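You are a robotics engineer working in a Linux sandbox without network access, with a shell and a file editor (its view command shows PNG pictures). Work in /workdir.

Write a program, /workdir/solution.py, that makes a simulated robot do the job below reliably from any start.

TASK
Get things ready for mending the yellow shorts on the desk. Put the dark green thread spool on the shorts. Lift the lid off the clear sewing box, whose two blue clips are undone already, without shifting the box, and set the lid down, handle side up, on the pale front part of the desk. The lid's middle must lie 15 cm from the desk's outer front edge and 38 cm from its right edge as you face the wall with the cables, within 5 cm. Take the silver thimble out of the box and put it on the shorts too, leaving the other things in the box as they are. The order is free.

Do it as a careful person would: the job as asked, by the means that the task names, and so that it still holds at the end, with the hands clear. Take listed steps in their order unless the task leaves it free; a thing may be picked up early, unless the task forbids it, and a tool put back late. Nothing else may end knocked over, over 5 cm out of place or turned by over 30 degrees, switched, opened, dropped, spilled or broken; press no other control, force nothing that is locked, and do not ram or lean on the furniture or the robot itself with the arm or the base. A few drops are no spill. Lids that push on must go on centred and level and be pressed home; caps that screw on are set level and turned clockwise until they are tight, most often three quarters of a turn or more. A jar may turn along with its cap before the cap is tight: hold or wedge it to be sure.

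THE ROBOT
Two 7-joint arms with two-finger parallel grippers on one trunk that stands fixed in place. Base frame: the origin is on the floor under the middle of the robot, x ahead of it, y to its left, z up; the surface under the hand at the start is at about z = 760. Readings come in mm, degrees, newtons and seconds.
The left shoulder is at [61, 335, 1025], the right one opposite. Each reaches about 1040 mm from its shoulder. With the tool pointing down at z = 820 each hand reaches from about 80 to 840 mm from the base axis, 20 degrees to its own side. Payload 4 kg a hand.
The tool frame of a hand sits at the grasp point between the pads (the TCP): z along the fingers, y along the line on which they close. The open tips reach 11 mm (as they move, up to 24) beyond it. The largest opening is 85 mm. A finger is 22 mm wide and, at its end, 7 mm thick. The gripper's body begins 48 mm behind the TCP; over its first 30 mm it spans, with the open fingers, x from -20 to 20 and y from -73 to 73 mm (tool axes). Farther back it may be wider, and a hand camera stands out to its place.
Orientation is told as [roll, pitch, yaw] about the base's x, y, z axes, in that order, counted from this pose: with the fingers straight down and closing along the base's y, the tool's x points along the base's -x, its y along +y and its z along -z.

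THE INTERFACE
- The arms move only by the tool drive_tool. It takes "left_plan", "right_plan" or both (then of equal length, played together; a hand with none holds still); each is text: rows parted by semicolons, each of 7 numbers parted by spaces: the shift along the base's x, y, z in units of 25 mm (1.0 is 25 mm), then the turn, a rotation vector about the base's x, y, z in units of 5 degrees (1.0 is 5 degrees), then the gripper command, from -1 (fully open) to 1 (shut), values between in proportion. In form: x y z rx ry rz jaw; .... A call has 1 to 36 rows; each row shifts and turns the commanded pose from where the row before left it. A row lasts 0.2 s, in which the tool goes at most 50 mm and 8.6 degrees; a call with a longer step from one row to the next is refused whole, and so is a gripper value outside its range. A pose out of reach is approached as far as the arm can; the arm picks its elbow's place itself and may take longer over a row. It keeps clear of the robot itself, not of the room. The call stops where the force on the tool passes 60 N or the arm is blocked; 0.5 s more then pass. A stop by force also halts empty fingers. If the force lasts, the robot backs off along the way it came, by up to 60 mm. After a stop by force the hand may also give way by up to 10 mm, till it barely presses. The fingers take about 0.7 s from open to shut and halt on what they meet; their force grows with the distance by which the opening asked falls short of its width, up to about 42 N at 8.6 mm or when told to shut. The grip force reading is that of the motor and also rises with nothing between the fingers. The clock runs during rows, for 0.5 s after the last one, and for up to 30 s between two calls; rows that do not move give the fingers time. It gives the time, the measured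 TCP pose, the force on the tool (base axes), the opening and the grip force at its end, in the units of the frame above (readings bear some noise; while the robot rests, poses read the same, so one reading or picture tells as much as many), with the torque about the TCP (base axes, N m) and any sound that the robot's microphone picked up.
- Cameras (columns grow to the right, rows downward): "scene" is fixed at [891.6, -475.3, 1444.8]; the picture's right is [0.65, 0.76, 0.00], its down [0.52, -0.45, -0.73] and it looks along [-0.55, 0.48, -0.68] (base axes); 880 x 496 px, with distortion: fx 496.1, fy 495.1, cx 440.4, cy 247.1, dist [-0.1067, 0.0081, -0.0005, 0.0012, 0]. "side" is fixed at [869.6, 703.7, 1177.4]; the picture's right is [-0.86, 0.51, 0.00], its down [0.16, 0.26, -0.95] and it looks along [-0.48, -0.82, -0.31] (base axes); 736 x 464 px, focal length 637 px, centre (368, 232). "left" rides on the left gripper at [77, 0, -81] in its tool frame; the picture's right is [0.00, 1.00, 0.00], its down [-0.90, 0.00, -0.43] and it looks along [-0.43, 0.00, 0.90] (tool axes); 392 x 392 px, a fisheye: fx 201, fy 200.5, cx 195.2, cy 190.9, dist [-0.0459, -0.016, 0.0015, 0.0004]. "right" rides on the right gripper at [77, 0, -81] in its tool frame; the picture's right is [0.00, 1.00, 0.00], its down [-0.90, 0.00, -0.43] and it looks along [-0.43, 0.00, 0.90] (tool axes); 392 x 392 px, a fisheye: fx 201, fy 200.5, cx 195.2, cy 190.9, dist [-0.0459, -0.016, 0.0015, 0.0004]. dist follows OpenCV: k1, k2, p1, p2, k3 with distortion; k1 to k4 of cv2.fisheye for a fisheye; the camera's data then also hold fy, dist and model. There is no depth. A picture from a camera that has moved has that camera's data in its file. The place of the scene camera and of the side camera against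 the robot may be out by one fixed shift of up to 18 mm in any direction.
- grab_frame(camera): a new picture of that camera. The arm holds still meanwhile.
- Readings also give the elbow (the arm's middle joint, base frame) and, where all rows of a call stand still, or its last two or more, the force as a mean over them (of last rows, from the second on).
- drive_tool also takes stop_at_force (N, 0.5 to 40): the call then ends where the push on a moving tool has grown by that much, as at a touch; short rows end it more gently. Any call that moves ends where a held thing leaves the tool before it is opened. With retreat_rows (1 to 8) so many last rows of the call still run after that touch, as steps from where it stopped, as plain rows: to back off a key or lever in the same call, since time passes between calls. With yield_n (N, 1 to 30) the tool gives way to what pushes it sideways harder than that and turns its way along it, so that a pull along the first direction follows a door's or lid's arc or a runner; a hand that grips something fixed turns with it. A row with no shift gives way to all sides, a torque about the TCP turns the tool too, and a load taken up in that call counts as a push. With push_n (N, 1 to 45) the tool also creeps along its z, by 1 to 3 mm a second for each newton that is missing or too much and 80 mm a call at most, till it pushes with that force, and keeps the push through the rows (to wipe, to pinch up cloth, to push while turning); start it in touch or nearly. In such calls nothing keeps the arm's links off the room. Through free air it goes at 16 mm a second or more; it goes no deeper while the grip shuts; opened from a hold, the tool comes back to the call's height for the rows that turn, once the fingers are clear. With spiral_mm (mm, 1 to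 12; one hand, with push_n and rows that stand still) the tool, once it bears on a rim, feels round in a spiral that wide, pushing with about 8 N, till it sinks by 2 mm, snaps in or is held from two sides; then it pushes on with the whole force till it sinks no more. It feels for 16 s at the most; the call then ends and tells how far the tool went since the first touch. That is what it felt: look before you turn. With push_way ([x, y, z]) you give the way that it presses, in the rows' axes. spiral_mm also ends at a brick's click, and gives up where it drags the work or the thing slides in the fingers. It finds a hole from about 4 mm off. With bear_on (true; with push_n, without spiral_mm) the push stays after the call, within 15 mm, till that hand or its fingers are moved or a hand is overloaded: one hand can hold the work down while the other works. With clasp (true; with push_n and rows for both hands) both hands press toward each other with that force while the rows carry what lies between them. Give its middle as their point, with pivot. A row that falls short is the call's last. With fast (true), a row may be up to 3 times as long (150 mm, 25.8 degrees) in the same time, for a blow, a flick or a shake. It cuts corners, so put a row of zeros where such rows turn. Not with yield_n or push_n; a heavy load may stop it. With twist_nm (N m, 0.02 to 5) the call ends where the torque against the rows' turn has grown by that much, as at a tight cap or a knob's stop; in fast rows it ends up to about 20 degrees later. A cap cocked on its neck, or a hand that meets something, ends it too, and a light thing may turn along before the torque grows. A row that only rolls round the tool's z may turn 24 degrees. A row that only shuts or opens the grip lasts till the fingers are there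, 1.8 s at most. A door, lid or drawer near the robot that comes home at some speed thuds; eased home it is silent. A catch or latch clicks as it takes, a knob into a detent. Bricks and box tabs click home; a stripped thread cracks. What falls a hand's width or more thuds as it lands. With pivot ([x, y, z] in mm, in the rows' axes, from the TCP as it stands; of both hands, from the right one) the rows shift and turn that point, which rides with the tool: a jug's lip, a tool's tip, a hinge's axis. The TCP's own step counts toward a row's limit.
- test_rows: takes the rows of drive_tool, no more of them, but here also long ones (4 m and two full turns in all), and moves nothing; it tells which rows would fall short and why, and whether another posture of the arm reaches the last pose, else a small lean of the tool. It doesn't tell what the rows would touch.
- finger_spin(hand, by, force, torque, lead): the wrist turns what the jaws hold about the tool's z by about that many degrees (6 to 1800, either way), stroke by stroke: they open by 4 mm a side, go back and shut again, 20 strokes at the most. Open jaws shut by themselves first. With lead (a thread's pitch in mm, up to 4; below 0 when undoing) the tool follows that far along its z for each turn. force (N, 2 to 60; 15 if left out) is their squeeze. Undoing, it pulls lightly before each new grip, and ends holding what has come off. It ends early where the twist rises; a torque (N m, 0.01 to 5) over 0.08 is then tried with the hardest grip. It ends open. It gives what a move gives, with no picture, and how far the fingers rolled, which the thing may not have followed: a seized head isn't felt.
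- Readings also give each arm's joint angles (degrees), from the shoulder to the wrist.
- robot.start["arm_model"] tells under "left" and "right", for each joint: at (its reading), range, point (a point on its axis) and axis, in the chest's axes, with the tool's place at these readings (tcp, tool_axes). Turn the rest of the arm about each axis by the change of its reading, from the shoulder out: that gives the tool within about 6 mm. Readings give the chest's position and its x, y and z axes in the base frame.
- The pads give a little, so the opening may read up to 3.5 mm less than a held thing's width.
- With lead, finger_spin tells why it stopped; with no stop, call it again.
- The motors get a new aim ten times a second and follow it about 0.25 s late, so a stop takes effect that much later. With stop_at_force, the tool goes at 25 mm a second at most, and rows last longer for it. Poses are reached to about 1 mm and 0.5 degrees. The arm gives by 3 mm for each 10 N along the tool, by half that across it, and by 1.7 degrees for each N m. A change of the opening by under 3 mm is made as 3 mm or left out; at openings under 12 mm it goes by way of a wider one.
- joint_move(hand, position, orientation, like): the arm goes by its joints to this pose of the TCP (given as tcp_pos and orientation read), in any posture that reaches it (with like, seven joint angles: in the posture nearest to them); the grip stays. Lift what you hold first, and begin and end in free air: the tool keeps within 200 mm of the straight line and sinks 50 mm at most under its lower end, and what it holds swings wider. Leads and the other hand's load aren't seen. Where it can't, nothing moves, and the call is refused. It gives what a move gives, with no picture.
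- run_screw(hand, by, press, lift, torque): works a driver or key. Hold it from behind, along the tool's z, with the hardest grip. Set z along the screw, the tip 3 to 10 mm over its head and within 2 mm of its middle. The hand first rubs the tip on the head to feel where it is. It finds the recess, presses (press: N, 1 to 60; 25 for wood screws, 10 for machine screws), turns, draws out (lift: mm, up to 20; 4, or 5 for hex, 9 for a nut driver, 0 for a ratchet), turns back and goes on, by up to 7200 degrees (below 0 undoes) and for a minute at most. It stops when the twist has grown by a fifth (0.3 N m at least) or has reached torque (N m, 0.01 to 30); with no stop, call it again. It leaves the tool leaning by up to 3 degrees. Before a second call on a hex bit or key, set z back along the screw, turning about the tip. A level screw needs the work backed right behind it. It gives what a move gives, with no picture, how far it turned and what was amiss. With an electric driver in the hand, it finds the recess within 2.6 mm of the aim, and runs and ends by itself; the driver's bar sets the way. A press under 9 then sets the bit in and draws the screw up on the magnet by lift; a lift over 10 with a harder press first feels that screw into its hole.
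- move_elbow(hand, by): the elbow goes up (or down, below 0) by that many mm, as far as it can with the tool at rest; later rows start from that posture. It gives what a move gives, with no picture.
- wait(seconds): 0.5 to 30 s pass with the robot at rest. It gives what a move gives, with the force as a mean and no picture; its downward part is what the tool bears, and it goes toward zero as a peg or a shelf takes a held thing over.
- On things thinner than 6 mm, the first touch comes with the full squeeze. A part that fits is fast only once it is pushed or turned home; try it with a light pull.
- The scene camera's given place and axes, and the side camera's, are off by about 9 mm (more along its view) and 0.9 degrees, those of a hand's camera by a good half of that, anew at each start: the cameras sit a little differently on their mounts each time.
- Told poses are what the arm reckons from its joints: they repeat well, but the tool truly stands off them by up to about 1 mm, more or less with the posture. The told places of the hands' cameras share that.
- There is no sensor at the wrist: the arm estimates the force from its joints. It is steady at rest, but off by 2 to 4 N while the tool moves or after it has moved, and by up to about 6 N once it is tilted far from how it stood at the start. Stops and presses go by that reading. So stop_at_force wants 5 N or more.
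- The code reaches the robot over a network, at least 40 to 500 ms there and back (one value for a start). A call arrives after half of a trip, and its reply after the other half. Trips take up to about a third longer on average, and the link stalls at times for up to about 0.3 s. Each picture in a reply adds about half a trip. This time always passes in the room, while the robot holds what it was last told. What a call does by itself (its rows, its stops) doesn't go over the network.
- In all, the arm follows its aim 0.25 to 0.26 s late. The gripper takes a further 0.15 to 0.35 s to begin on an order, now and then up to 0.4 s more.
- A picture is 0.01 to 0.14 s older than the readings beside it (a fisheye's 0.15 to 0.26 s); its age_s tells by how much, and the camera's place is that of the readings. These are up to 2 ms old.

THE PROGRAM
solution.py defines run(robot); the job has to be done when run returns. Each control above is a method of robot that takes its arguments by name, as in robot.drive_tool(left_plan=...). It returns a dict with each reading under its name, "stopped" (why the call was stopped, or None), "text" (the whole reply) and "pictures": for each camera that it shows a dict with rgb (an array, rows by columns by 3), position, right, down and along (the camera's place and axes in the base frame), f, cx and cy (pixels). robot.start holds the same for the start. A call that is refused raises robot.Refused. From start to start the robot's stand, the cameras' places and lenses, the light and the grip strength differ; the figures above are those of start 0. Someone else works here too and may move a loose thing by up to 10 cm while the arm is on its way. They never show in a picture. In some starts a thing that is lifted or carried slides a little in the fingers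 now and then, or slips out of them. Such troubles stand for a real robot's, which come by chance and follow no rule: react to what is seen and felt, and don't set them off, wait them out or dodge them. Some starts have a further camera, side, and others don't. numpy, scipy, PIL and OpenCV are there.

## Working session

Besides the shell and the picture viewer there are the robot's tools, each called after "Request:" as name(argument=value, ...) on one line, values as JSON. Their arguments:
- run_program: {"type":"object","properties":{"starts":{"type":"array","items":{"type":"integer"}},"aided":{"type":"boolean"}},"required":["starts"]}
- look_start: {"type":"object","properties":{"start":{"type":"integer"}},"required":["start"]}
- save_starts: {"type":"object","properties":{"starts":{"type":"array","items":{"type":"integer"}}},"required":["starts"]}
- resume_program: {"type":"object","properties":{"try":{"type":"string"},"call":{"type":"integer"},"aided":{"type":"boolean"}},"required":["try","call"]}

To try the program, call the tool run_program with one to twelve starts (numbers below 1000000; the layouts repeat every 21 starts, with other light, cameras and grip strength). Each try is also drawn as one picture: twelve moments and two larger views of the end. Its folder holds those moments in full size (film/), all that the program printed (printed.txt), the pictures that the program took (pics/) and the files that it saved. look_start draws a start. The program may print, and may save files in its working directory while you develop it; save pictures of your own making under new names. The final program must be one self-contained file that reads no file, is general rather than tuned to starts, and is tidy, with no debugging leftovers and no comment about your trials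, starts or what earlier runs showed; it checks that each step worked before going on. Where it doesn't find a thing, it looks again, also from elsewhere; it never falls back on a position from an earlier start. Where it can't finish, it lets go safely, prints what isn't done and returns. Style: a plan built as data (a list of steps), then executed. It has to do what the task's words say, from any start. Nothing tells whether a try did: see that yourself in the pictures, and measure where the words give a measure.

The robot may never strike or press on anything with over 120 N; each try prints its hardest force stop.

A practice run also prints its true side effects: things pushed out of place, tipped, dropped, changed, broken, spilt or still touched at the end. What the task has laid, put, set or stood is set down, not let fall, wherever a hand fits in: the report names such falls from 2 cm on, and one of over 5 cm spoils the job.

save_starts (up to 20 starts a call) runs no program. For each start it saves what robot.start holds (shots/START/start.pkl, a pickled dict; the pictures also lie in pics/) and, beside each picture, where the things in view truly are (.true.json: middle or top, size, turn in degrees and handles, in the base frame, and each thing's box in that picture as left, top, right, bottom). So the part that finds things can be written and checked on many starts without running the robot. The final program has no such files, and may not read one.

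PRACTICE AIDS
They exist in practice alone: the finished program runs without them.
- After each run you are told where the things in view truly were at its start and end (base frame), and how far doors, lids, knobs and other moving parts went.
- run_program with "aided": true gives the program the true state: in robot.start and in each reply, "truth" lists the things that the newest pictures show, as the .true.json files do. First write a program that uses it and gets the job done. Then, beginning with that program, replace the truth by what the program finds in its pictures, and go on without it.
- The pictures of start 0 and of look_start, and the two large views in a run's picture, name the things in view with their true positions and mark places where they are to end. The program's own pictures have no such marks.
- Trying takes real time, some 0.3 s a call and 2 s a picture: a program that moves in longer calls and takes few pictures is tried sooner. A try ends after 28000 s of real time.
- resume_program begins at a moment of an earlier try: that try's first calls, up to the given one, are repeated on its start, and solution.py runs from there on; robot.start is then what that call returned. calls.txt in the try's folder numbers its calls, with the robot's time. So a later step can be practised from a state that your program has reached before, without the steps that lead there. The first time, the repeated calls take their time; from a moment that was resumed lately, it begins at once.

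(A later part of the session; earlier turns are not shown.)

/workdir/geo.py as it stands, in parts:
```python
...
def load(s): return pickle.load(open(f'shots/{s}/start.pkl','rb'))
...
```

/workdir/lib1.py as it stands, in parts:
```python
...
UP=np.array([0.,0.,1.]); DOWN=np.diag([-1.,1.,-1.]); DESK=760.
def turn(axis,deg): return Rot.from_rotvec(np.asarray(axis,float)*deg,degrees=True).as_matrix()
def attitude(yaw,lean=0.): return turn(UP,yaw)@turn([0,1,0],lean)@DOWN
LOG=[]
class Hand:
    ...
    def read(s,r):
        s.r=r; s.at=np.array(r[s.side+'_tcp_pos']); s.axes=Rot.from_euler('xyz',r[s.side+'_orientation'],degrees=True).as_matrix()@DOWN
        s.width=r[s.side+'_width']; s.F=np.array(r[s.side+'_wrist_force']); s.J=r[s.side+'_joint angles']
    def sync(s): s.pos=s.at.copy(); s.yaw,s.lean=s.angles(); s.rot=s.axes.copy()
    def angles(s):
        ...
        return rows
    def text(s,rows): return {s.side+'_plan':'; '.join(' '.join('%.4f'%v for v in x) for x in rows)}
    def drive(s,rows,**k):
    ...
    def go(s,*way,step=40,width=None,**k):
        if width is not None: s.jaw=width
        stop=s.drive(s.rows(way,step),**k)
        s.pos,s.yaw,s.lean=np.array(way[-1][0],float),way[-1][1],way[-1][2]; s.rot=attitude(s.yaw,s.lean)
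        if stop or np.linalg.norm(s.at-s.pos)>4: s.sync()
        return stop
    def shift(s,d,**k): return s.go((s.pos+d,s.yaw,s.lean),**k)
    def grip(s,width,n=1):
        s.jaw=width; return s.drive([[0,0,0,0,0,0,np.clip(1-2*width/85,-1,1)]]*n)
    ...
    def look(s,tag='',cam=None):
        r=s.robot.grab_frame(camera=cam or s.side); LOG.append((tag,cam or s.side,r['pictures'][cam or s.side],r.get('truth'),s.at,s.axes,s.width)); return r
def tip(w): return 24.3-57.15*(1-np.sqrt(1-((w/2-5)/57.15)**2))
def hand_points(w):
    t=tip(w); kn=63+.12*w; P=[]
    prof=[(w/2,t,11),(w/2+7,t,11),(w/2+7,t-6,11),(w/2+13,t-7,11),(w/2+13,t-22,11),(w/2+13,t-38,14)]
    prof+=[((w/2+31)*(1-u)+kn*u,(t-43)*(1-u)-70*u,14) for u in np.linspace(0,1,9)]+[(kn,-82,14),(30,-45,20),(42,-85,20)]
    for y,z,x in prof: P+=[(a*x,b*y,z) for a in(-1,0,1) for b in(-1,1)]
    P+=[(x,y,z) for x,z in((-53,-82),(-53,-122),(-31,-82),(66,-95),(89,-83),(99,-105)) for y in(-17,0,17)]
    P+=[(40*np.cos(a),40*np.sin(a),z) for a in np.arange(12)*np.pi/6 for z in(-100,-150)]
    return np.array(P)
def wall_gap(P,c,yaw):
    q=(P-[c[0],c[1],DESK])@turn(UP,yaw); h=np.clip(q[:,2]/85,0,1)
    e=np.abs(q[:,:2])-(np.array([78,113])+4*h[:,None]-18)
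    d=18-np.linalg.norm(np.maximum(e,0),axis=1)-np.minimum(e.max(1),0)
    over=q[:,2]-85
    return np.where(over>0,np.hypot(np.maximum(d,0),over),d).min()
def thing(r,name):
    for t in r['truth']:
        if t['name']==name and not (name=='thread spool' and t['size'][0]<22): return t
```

View /workdir/v/a.png

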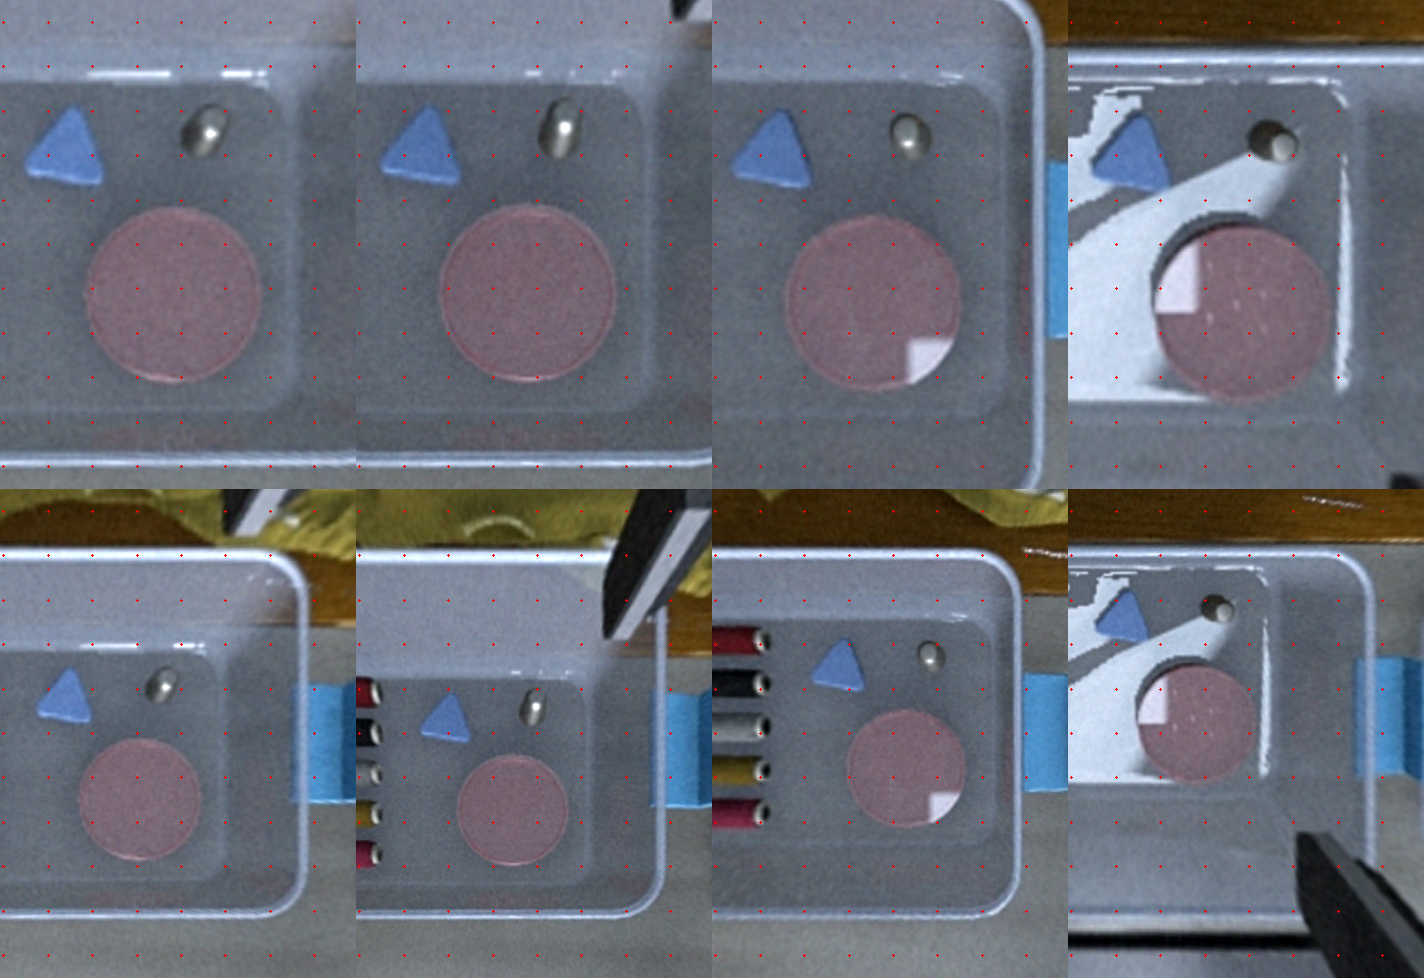

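```bash
cd /workdir; python3 - <<'E'
s=open('lib1.py').read()
s=s.replace("def attitude(yaw,lean=0.): return turn(UP,yaw)@turn([0,1,0],lean)@DOWN","def attitude(yaw,lean=0.,roll=0.): return Rot.from_euler('xyz',[roll,lean,yaw],degrees=True).as_matrix()@DOWN")
a=s.index("    def sync(s)"); b=s.index("    def text(s,rows)")
s=s[:a]+'''    def sync(s): s.pos=s.at.copy(); s.ang=s.angles()
    def angles(s):
        roll,lean,yaw=s.r[s.side+'_orientation']; ref=getattr(s,'ang',[0.])[0]
        return np.array([ref+(yaw-ref+180)%360-180,lean,roll])
    def rows(s,way,step,spin=8.):
        rows=[]; p,a=s.pos,s.ang; R=attitude(*a)
        for q,b in way:
            b=np.array(b,float); q=np.asarray(q,float)
            n=int(max(1,np.ceil(np.linalg.norm(q-p)/step),np.ceil(np.abs(b-a).sum()/spin)))
            w=np.ones(n) if n<3 else np.r_[.35,.75,np.ones(n-2),.75,.35]
            p0,a0=p,a
            for u in np.cumsum(w)/w.sum():
                pn=p0+(q-p0)*u; Rn=attitude(*(a0+(b-a0)*u))
                rows.append([*((pn-p)/25),*(Rot.from_matrix(Rn@R.T).as_rotvec(degrees=True)/5),np.clip(1-2*s.jaw/85,-1,1)]); p,R=pn,Rn
            a=b
        return rows
'''+s[b:]
s=s.replace("s.pos,s.yaw,s.lean=np.array(way[-1][0],float),way[-1][1],way[-1][2]; s.rot=attitude(s.yaw,s.lean)","s.pos,s.ang=np.array(way[-1][0],float),np.array(way[-1][1],float)")
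s=s.replace("s.go((s.pos+d,s.yaw,s.lean),**k)","s.go((s.pos+d,s.ang),**k)")
s=s.replace("np.array([78,113])","np.array([76,111])")
open('lib1.py','w').write(s)
E
cat > body.py <<'E'
def show(r,*names):
    for n in names:
        t=thing(r,n)
        if t: print('      ',n,t['centre'],t.get('yaw'),t.get('tilt'),t.get('now'),t.get('foot_top_z'))
def grasp_at(c,ang,w,low):
    R=attitude(*ang); P=hand_points(w)@R.T
    d=(c[2]-low-11*abs(R[2,0])-(w/2+7)*abs(R[2,1]))/-R[2,2]
    return np.array(c)-R[:,2]*(tip(w)-d)
def lean_for(H,c,yaw,limit=715):
    for lean in range(0,61,5):
        R=attitude(yaw,lean)
        if np.linalg.norm(c-R[:,2]*322-H.shoulder)<limit: break
    return lean
def run(robot):
    try: job(robot)
    finally: pickle.dump(LOG,open('log.pkl','wb'))
def job(robot):
    L=Hand(robot,'left'); R=Hand(robot,'right')
    box=np.array(thing(robot.start,'sewing box')['centre']); sh=np.array(thing(robot.start,'pair of shorts')['centre'])
    sp=thing(robot.start,'thread spool'); c=np.array(sp['centre'])
    L.go(([400,380,1080],(0,0,0)))
    R.go(([box[0]+30,box[1]-480,1080],(0,0,0))); R.look('desk')
    R.go(([box[0]+80,box[1]-250,1060],(0,-25,0))); R.look('wide')
    yaw=180+sp['yaw']; lean=lean_for(R,c,yaw); ang=(yaw,lean,0)
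    z=attitude(*ang)[:,2]
    R.go((R.pos,(90,0,0)),(c-z*130,ang))
    r=R.look('spool'); show(r,'thread spool','pair of shorts','sewing box'); sp=thing(r,'thread spool'); c=np.array(sp['centre'])
    yaw=180+sp['yaw']; lean=lean_for(R,c,yaw); ang=(yaw,lean,0); z=attitude(*ang)[:,2]
    R.go((c-z*60+[0,0,10],ang))
    r=R.look('spool'); show(r,'thread spool'); c=np.array(thing(r,'thread spool')['centre']); c[2]=772.5
    g=grasp_at(c,ang,58,762.5)
    R.go((g,ang),step=10,stop_at_force=8); R.look('spool at')
    R.grip(45); show(R.look('spool held'),'thread spool')
    R.shift([0,0,45],step=10); show(R.look('spool held'),'thread spool')
    off=attitude(*ang).T@(c-g)
    t=sh+[-25,-45,0]; ang2=(180,lean_for(R,t,180),0); t[2]=815
    R.go((t-attitude(*ang2)@off,ang2),step=25); show(R.look('spool held'),'thread spool')
    R.shift([0,0,-45],step=3,stop_at_force=5); show(R.look('spool down'),'thread spool')
    R.grip(85); R.go((R.pos+[0,0,30],R.ang),(R.pos+[-30,0,130],R.ang),step=20); show(R.look('spool placed'),'thread spool','pair of shorts')
    R.go(([400,-520,1050],(90,0,0)))
    # lid
    for p,y in (([0,20,170],0),([0,20,140],90),([0,20,140],180),([0,42,130],180)):
        L.go((box+p,(y,0,0))); r=L.look('lid')
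    show(r,'sewing box','sewing box lid')
    box=np.array(thing(r,'sewing box lid')['centre']); h=box+[0,42,0]
    L.go(([*h[:2],890],(180,0,0)),width=22); show(L.look('lid'),'sewing box','sewing box lid')
    L.go(([*h[:2],866],(180,0,0)),step=2,stop_at_force=5); L.shift([0,0,1.2]); L.grip(0)
    show(L.look('lid held'),'sewing box','sewing box lid','sewing box handle')
    L.shift([0,0,25],step=5); show(L.look('lid held'),'sewing box','sewing box lid','sewing box handle')
    L.shift([-30,-330,0],step=25); show(L.look('lid held'),'sewing box','sewing box lid','sewing box handle')
    L.go(([*L.pos[:2],812],L.ang),step=15); show(L.look('lid held'),'sewing box lid','sewing box handle')
    L.shift([0,0,-25],step=3,stop_at_force=5); L.grip(22); L.shift([0,0,130]); show(L.look('lid placed'),'sewing box lid','sewing box handle')
    for p,y in (([0,0,80],180),([0,-20,70],90),([30,0,70],0)):
        L.go((box+p,(y,0,0)),width=85); r=L.look('thimble')
    th=np.array(thing(r,'thimble')['centre']); ang=(153,25,6)
    g=grasp_at(th,ang,19,766.5); print(g,wall_gap(hand_points(31)@attitude(*ang).T+g,box,0))
    L.go((g+[0,0,100],ang),width=31); L.look('thimble')
    L.go((g+[0,0,40],ang),step=15); r=L.look('thimble'); show(r,'thimble','sewing box')
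    L.go((g,ang),step=4,stop_at_force=6); show(L.look('thimble at'),'thimble','sewing box')
    L.grip(10); show(L.look('thimble held'),'thimble','sewing box')
    L.shift([0,0,105],step=15); show(L.look('thimble held'),'thimble','sewing box')
    off=attitude(*ang).T@(th-g); t=sh+[-25,45,0]; t[2]=880; a2=(180,25,6); q=t-attitude(*a2)@off
    L.go((q,a2),(q-[0,0,70],a2),step=25); show(L.look('thimble held'),'thimble')
    L.shift([0,0,-45],step=3,stop_at_force=5); show(L.look('thimble down'),'thimble')
    L.grip(40); L.go((L.pos+[0,0,30],L.ang),(L.pos+[-30,0,130],L.ang),step=20); show(L.look('thimble placed'),'thimble','thread spool','sewing box')
    L.go(([450,200,1050],(180,0,0)),width=85); L.look('end'); L.look('end','scene')
E
cat lib1.py body.py > solution.py
```

```text
(no output)
```

Request:
run_program(starts=[1], aided=true)

```text
start 1: the program ran to its end; ended at 112 s after 74 calls; force stops 0; side effects: none; picture: runs/007_start1/film.png
truly, at the start (base frame, mm): thread spool middle [903.0, -68.0, 772.0], turned -16.0 degrees; pair of shorts middle [767.0, 104.0, 766.0], its own corners [[689.0, 237.0, 761.0], [675.0, 241.0, 761.0], [705.0, -121.0, 762.0], [655.0, 2.0, 762.0]], 56% lying open; sewing box lid middle [520.0, 200.0, 847.0], turned 0.0 degrees; desk top top [798.0, 124.0, 760.0], turned -90.0 degrees; thimble middle [568.0, 130.0, 775.0], turned 0.0 degrees; sewing box handle middle [520.0, 228.0, 853.0], turned to -0.0 degrees (shut 0.0, open 180.0); sewing box front latch middle [520.0, 343.0, 823.0], turned to 100.0 degrees (shut 0.0, open 100.0); thread spool middle [466.0, 266.0, 773.0], turned 0.0 degrees; sewing box middle [520.0, 200.0, 802.0], turned 0.0 degrees; thread spool middle [494.0, 266.0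, 773.0], turned 0.0 degrees; sewing box rear latch middle [520.0, 57.0, 823.0], turned to 100.0 degrees (shut 0.0, open 100.0); needle case lid middle [495.0, 145.0, 778.0], turned 0.0 degrees; thread spool middle [522.0, 266.0, 773.0], turned 0.0 degrees; needle case middle [495.0, 145.0, 770.0], turned 0.0 degrees; thread spool middle [550.0, 266.0, 773.0], turned 0.0 degrees; marking chalk middle [559.0, 194.0, 767.0], turned 20.0 degrees
truly, at the end (base frame, mm): thread spool middle [903.0, -68.0, 772.0], turned -16.0 degrees; pair of shorts middle [767.0, 109.0, 765.0], its own corners [[690.0, 243.0, 761.0], [676.0, 249.0, 761.0], [701.0, -114.0, 762.0], [653.0, 9.0, 762.0]], 57% lying open; sewing box lid middle [493.0, -91.0, 770.0], turned 0.0 degrees; desk top top [798.0, 124.0, 760.0], turned -90.0 degrees; thimble middle [742.0, 154.0, 775.0], turned 30.0 degrees; sewing box middle [520.0, 200.0, 802.0], turned 0.0 degrees; sewing box front latch middle [520.0, 343.0, 823.0], turned to 100.0 degrees (shut 0.0, open 100.0); sewing box rear latch middle [520.0, 57.0, 823.0], turned to 100.0 degrees (shut 0.0, open 100.0); needle case lid middle [495.0, 145.0, 778.0], turned 0.0 degrees; thread spool middle [466.0, 266.0, 773.0], turned 0.0 degrees; thread spool middle [494.0, 266.0, 773.0], turned 0.0 degrees; needle case middle [495.0, 145.0, 770.0], turned 0.0 degrees; thread spool middle [522.0, 266.0, 773.0], turned 0.0 degrees; thread spool middle [550.0, 266.0, 773.0], turned 0.0 degrees; marking chalk middle [559.0, 194.0, 767.0], turned 20.0 degrees; thread spool middle [578.0, 266.0, 773.0], turned 0.0 degrees
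truly, parts that move: sewing box handle turns from 0 (shut) to 180 (open) degrees: -0 at the start, -0 to 5.8 on the way, -0 at the end; sewing box front latch turns from 0 (shut) to 100 (open) degrees: 100 at the start, 100 to 100 on the way, 100 at the end; sewing box rear latch turns from 0 (shut) to 100 (open) degrees: 100 at the start, 100 to 100 on the way, 100 at the end
0.2 0.3] J [-23  52 -76  89  51  80 -58]  []
l t 73.9 [519.7 180.2 916.9] [89.9  0.2 -0.2] w 84.8 g 0.1 F [-0.3  1.6  0.1] J [-21  64 -91  89  64  91  22]  []
l t 77.8 [550.2 200.5 917.3] [-0.1  0.5 -0.3] w 84.8 g 0.0 F [-0.7 -0.7  0.8] J [-21  71 -98  83  72 100 115]  []
[560.94119967 136.12877139 794.45462609] 7.867353493581675
l t 83.8 [561.6 135.2 894.3] [152.8  25.1   5.9] w 31.2 g 0.1 F [-0.2  0.   0.7] J [-28  54 -77 107  73  48 -48]  []
l t 86.1 [562.  135.1 834.3] [152.8  25.    5.9] w 31.2 g 0.0 F [0.3 0.7 0.5] J [-26  58 -70 110  83  42 -55]  []
       thimble [568.0, 130.0, 775.0] 0.0 0 None [764.0, 786.0]
       sewing box [520.0, 200.0, 802.0] 0.0 0 None [760.0, 845.0]
l t 89.6 [561.5 135.  794.8] [152.8  25.1   5.9] w 31.2 g 0.1 F [-0.4 -0.3  0.6] J [-24  61 -65 111  91  39 -61]  []
       thimble [568.0, 130.0, 775.0] 0.0 0 None [764.0, 786.0]
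       sewing box [520.0, 200.0, 802.0] 0.0 0 None [760.0, 845.0]
l t 92.6 [561.9 135.2 795.3] [152.8  25.2   5.8] w 17.2 g 25.1 F [-0.4 -0.2  3.1] J [-24  61 -65 111  91  39 -62]  []
       thimble [568.0, 129.0, 775.0] 3.0 2 None [764.0, 787.0]
       sewing box [520.0, 200.0, 802.0] 0.0 0 None [760.0, 845.0]
l t 95.4 [561.6 135.  899.8] [152.8  25.1   5.9] w 17.2 g 25.4 F [-0.4  0.1  0.5] J [-29  54 -78 106  72  48 -47]  []
       thimble [568.0, 129.0, 879.0] 3.0 2 None [868.0, 891.0]
       sewing box [520.0, 200.0, 802.0] 0.0 0 None [760.0, 845.0]
l t 99.3 [734.5 150.3 828.8] [179.9  25.4   5.9] w 17.2 g 25.8 F [ 0.1 -1.2  0.3] J [-13  65 -61  78  78  51 -62]  []
       thimble [743.0, 149.0, 809.0] 30.0 2 None [797.0, 820.0]
l t 103.6 [734.6 149.2 793.4] [179.9  25.5   6.1] w 16.8 g 25.6 F [-0.1 -0.4  2.8] J [-12  67 -58  79  81  47 -65] stopped in row 16 (left hand): the force on the tool changed by as much as was asked; the commanded pose now lies on the row's line, as far along as t []
       thimble [743.0, 147.0, 773.0] 30.0 3 None [762.0, 785.0]
l t 105.5 [734.1 150.4 792.5] [179.9  25.5   6. ] w 40.0 g 0.2 F [0.5 0.5 0.3] J [-12  67 -57  80  81  47 -65]  []
l t 108.2 [704.9 150.7 922.4] [179.9  25.5   6. ] w 40.0 g 0.0 F [-0.2  0.   0.2] J [-15  55 -66  80  70  57 -59]  []
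       thimble [742.0, 154.0, 775.0] 30.0 10 None [762.0, 788.0]
       thread spool [903.0, -68.0, 772.0] -16.0 90 None [758.0, 787.0]
       sewing box [520.0, 200.0, 802.0] 0.0 0 None [760.0, 845.0]
l t 111.3 [ 449.7  201.3 1048.5] [180.    0.   -0.3] w 85.2 g 0.1 F [0.2 0.8 0.2] J [-29  37 -84  88  37  88 -55]  []
```

```bash
cd /workdir; cat runs/*_start1/printed.txt | cut -c1-200
```

```text
l t 2.5 [ 399.6  379.7 1079.9] [-0.2 -0.1  0. ] w 85.2 g 0.0 F [-0.1 -1.1  0.6] J [-64  13 -67  94  12  81 176]  []
r t 4.8 [ 550.3 -279.5 1079.6] [-0.1  0.   0. ] w 85.2 g 0.1 F [-2.4 -0.2 -0.1] J [-12  28 -31  67  14  88 163]  []
r t 7.4 [ 599.7  -48.9 1059.9] [  0.3 -24.8  -0.2] w 85.2 g 0.0 F [-0.1 -0.4 -1.2] J [ 18  29 -28  74  33  64 129]  []
r t 11.8 [ 598.9  -49.4 1059.5] [56.6 -9.2 -0.2] w 85.2 g 0.2 F [-0.2 -0.1 -0.9] J [   5   70 -121   52   94  117  175]  []
       thread spool [903.0, -68.0, 772.0] -16.0 90 None [758.0, 787.0]
       pair of shorts [767.0, 104.0, 766.0] None None None None
       sewing box [520.0, 200.0, 802.0] 0.0 0 None [760.0, 845.0]
r t 13.0 [ 599.   -49.4 1058.4] [56.6 -9.2 -0.2] w 85.2 g 0.0 F [-0.5  0.  -0.9] J [   5   70 -121   52   94  117  175]  []
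       thread spool [903.0, -68.0, 772.0] -16.0 90 None [758.0, 787.0]
r t 15.4 [ 598.4  -50.2 1055.2] [57.2 -9.5 -0.7] w 85.2 g 0.0 F [-0.2  0.4  0.4] J [   4   71 -121   54   93  117  175]  []
r t 17.3 [ 598.4  -50.3 1055. ] [57.2 -9.4 -0.6] w 45.1 g 0.0 F [-0.3  0.5  0.3] J [   4   71 -121   54   93  117  175]  []
       thread spool [903.0, -68.0, 772.0] -16.0 90 None [758.0, 787.0]
r t 19.0 [ 597.   -50.6 1063.9] [57.2 -9.4 -0.6] w 45.1 g 0.1 F [ 0.5 -0.1 -1. ] J [   5   70 -121   52   93  117  176]  []
       thread spool [903.0, -68.0, 772.0] -16.0 90 None [758.0, 787.0]
r t 20.2 [ 596.1  -49.4 1062.9] [57.2 -9.4 -0.7] w 45.1 g 0.1 F [ 0.  -0.4 -0.7] J [   5   70 -121   53   93  117  175]  []
       thread spool [903.0, -68.0, 772.0] -16.0 90 None [758.0, 787.0]
r t 24.7 [ 596.4  -49.8 1017.9] [57.2 -9.4 -0.6] w 45.1 g 0.1 F [-0.9 -1.1 -2. ] J [  -1   66 -103   60   77  103  173]  []
       thread spool [903.0, -68.0, 772.0] -16.0 90 None [758.0, 787.0]
r t 26.6 [ 596.2  -49.8 1016.9] [57.2 -9.4 -0.6] w 85.2 g 0.0 F [-1.  -1.  -1.7] J [  -1   67 -103   60   77  103  173]  []
r t 28.9 [ 574.8  -49.6 1113.2] [57.2 -9.9 -0.9] w 85.2 g 0.1 F [-0.3 -1.  -2.3] J [   5   63 -117   49   86  117  175]  []
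       thread spool [903.0, -68.0, 772.0] -16.0 90 None [758.0, 787.0]
       pair of shorts [767.0, 104.0, 766.0] None None None None
r t 30.9 [ 542.  -133.1 1100. ] [62.7 -8.2 -0.8] w 85.2 g 0.0 F [-0.6  0.1 -0.1] J [  -9   64 -119   65   76  118  175]  []
l t 33.4 [519.7 219.6 971.7] [-0.1 -0.1  0. ] w 85.2 g 0.1 F [-0.2  0.6  1.7] J [-19  37 -55  86  31  74 140]  []
l t 37.3 [520.1 220.1 941.2] [89.9 -0.1  0.1] w 85.2 g 0.0 F [-0.8 -0.7  0.7] J [ -6  31 -31  89  17  64  62]  []
l t 41.2 [519.5 219.6 941.7] [ 1.802e+02 -1.000e-01  2.000e-01] w 85.2 g 0.0 F [-0.3  0.  -0.3] J [  8  28  -8  90   4  62 -17]  []
l t 42.5 [519.3 242.2 931.1] [180.1  -0.2   0.2] w 85.2 g 0.1 F [-0.2  0.2  0.8] J [  5  28  -8  92   4  60 -14]  []
       sewing box [520.0, 200.0, 802.0] 0.0 0 None [760.0, 845.0]
       sewing box lid [520.0, 200.0, 847.0] 0.0 0 None [837.0, 857.0]
l t 43.9 [519.6 242.1 889.3] [ 1.801e+02 -2.000e-01  1.000e-01] w 22.1 g 0.1 F [0.9 0.2 0.8] J [  6  31  -7  95   4  54 -15]  []
       sewing box [520.0, 200.0, 802.0] 0.0 0 None [760.0, 845.0]
       sewing box lid [520.0, 200.0, 847.0] 0.0 0 None [837.0, 857.0]
l t 47.4 [519.9 241.9 873.6] [ 1.801e+02 -2.000e-01  1.000e-01] w 22.1 g 0.1 F [-0.5  0.5 -0.5] J [  6  33  -7  96   5  51 -15] stopped in row 12 (left hand): the force on the tool changed by as much 
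l t 48.3 [519.9 242.  874.6] [ 1.801e+02 -2.000e-01  1.000e-01] w 22.1 g 0.1 F [-1.   0.7 -0.4] J [  6  32  -7  96   5  52 -15]  []
l t 49.8 [520.  242.1 874.8] [ 1.801e+02 -2.000e-01  1.000e-01] w 7.9 g 25.8 F [-1.   0.9 -0.3] J [  6  32  -7  96   5  52 -15]  []
       sewing box [520.0, 200.0, 802.0] 0.0 0 None [760.0, 845.0]
       sewing box lid [520.0, 201.0, 847.0] 0.0 0 None [837.0, 857.0]
       sewing box handle [520.0, 229.0, 853.0] None None 0.1 None
l t 52.3 [520.6 242.  899.9] [ 1.801e+02 -1.000e-01  1.000e-01] w 7.9 g 25.8 F [-0.9  0.3 -0.7] J [  6  30  -7  94   4  56 -15]  []
       sewing box [520.0, 200.0, 802.0] 0.0 0 None [760.0, 845.0]
       sewing box lid [520.0, 201.0, 872.0] 0.0 0 None [862.0, 882.0]
       sewing box handle [520.0, 229.0, 878.0] None None 0.1 None
l t 56.1 [493.3 -50.  899.8] [ 1.801e+02 -2.000e-01  1.000e-01] w 7.9 g 26.1 F [-0.4  0.4  0.1] J [ 38  43  -7  70   5  67 -44]  []
       sewing box [520.0, 200.0, 802.0] 0.0 0 None [760.0, 845.0]
       sewing box lid [494.0, -91.0, 868.0] 0.0 1 None [857.0, 879.0]
       sewing box handle [494.0, -63.0, 877.0] None None 5.3 None
l t 60.8 [493.6 -50.9 811.6] [ 1.802e+02 -2.000e-01  1.000e-01] w 7.9 g 25.7 F [-1.7  0.5  0.2] J [ 14  65 -63  74  57  74 -77]  []
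       sewing box lid [494.0, -92.0, 779.0] 0.0 0 None [769.0, 790.0]
       sewing box handle [494.0, -64.0, 789.0] None None 5.8 None
l t 63.7 [493.2 -50.2 796.9] [ 1.802e+02 -2.000e-01  1.000e-01] w 7.9 g 25.9 F [ 0.  -0.2  0.5] J [ 14  66 -62  75  58  72 -78] stopped in row 9 (left hand): the force on the tool changed by as much a
l t 65.2 [493.2 -50.2 796.8] [ 1.802e+02 -2.000e-01  1.000e-01] w 22.1 g 0.1 F [ 0.2 -0.4 -0.3] J [ 14  66 -62  75  58  72 -78]  []
l t 67.2 [493.6 -50.5 927.7] [180.1  -0.2   0.2] w 22.1 g 0.0 F [-0.4  0.1  1.2] J [ 14  58 -69  66  52  86 -73]  []
       sewing box lid [493.0, -91.0, 770.0] 0.0 0 None [760.0, 780.0]
       sewing box handle [493.0, -63.0, 776.0] None None -0.0 None
l t 70.0 [520.4 201.  927.2] [ 1.802e+02  1.000e-01 -1.000e-01] w 84.8 g 0.0 F [0.  0.2 0.3] J [-23  52 -76  89  51  80 -58]  []
l t 73.9 [519.7 180.2 916.9] [89.9  0.2 -0.2] w 84.8 g 0.1 F [-0.3  1.6  0.1] J [-21  64 -91  89  64  91  22]  []
l t 77.8 [550.2 200.5 917.3] [-0.1  0.5 -0.3] w 84.8 g 0.0 F [-0.7 -0.7  0.8] J [-21  71 -98  83  72 100 115]  []
[560.94119967 136.12877139 794.45462609] 7.867353493581675
l t 83.8 [561.6 135.2 894.3] [152.8  25.1   5.9] w 31.2 g 0.1 F [-0.2  0.   0.7] J [-28  54 -77 107  73  48 -48]  []
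l t 86.1 [562.  135.1 834.3] [152.8  25.    5.9] w 31.2 g 0.0 F [0.3 0.7 0.5] J [-26  58 -70 110  83  42 -55]  []
       thimble [568.0, 130.0, 775.0] 0.0 0 None [764.0, 786.0]
       sewing box [520.0, 200.0, 802.0] 0.0 0 None [760.0, 845.0]
l t 89.6 [561.5 135.  794.8] [152.8  25.1   5.9] w 31.2 g 0.1 F [-0.4 -0.3  0.6] J [-24  61 -65 111  91  39 -61]  []
       thimble [568.0, 130.0, 775.0] 0.0 0 None [764.0, 786.0]
       sewing box [520.0, 200.0, 802.0] 0.0 0 None [760.0, 845.0]
l t 92.6 [561.9 135.2 795.3] [152.8  25.2   5.8] w 17.2 g 25.1 F [-0.4 -0.2  3.1] J [-24  61 -65 111  91  39 -62]  []
       thimble [568.0, 129.0, 775.0] 3.0 2 None [764.0, 787.0]
       sewing box [520.0, 200.0, 802.0] 0.0 0 None [760.0, 845.0]
l t 95.4 [561.6 135.  899.8] [152.8  25.1   5.9] w 17.2 g 25.4 F [-0.4  0.1  0.5] J [-29  54 -78 106  72  48 -47]  []
       thimble [568.0, 129.0, 879.0] 3.0 2 None [868.0, 891.0]
       sewing box [520.0, 200.0, 802.0] 0.0 0 None [760.0, 845.0]
l t 99.3 [734.5 150.3 828.8] [179.9  25.4   5.9] w 17.2 g 25.8 F [ 0.1 -1.2  0.3] J [-13  65 -61  78  78  51 -62]  []
       thimble [743.0, 149.0, 809.0] 30.0 2 None [797.0, 820.0]
l t 103.6 [734.6 149.2 793.4] [179.9  25.5   6.1] w 16.8 g 25.6 F [-0.1 -0.4  2.8] J [-12  67 -58  79  81  47 -65] stopped in row 16 (left hand): the force on the tool changed by as much as was asked;
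       thimble [743.0, 147.0, 773.0] 30.0 3 None [762.0, 785.0]
l t 105.5 [734.1 150.4 792.5] [179.9  25.5   6. ] w 40.0 g 0.2 F [0.5 0.5 0.3] J [-12  67 -57  80  81  47 -65]  []
l t 108.2 [704.9 150.7 922.4] [179.9  25.5   6. ] w 40.0 g 0.0 F [-0.2  0.   0.2] J [-15  55 -66  80  70  57 -59]  []
       thimble [742.0, 154.0, 775.0] 30.0 10 None [762.0, 788.0]
       thread spool [903.0, -68.0, 772.0] -16.0 90 None [758.0, 787.0]
       sewing box [520.0, 200.0, 802.0] 0.0 0 None [760.0, 845.0]
l t 111.3 [ 449.7  201.3 1048.5] [180.    0.   -0.3] w 85.2 g 0.1 F [0.2 0.8 0.2] J [-29  37 -84  88  37  88 -55]  []
```

```bash
cd /workdir; python3 - <<'E'
from geo import *
J=np.array([[load(s)[h+'_joint angles'] for h in('left','right')] for s in range(40)]); print(J.min(0),J.max(0))
print(np.abs(np.array([[load(s)[h+'_orientation'] for h in('left','right')] for s in range(40)])).max(0))
s=open('lib1.py').read()
s=s.replace("LOG=[]","LOG=[]\nimport builtins\nFH=open('log.txt','w')\ndef print(*a): builtins.print(*a,file=FH,flush=True)\nnp.set_printoptions(suppress=True)")
s=s.replace("        if stop or np.linalg.norm(s.at-s.pos)>4: s.sync()","        if not stop and np.linalg.norm(s.at-s.pos)>4: print('SHORT',s.r['text'][:300])\n        if stop or np.linalg.norm(s.at-s.pos)>4: s.sync()")
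open('lib1.py','w').write(s)
s=open('body.py').read()
s=s.replace("yaw=180+sp","yaw=-180+sp").replace("R.go((R.pos,(90,0,0)),(c-z*130,ang))","R.go((c-z*130,ang))").replace("ang2=(180,lean_for","ang2=(-180,lean_for").replace("[400,-520,1050],(90,0,0)","[400,-520,1050],(-90,0,0)")
s=s.replace("L.go(([400,380,1080],(0,0,0)))","L.go(([400,380,1080],(60,0,0)))")
s=s.replace("R.go(([box[0]+30,box[1]-480,1080],(0,0,0))); R.look('desk')","R.go(([box[0]-20,box[1]-520,1080],(-90,0,0))); R.look('desk')")
s=s.replace("R.go(([box[0]+80,box[1]-250,1060],(0,-25,0))); R.look('wide')","R.go(([box[0]+80,box[1]-250,1060],(-180,30,0))); R.look('wide')")
s=s.replace("R.grip(85); R.go","R.shift([0,0,2]); R.grip(72); R.go").replace("L.grip(40); L.go","L.shift([0,0,2]); L.grip(30); L.go")
open('body.py','w').write(s)
E
cat lib1.py body.py > solution.py
```

```text
[[ -42.2  -41.4  -85.7   74.3  -25.6   74.5 -151.9]
 [ -39.1    4.8  -86.3   72.2  -10.9   77.4 -139.7]] [[134.4  39.3  88.2  92.3  40.5 100.1 168.5]
 [ 20.8  32.8  28.3  92.4  31.3  91.6 149.2]]
[[0.1 0.2 0.4]
 [0.1 0.2 0.2]]
```

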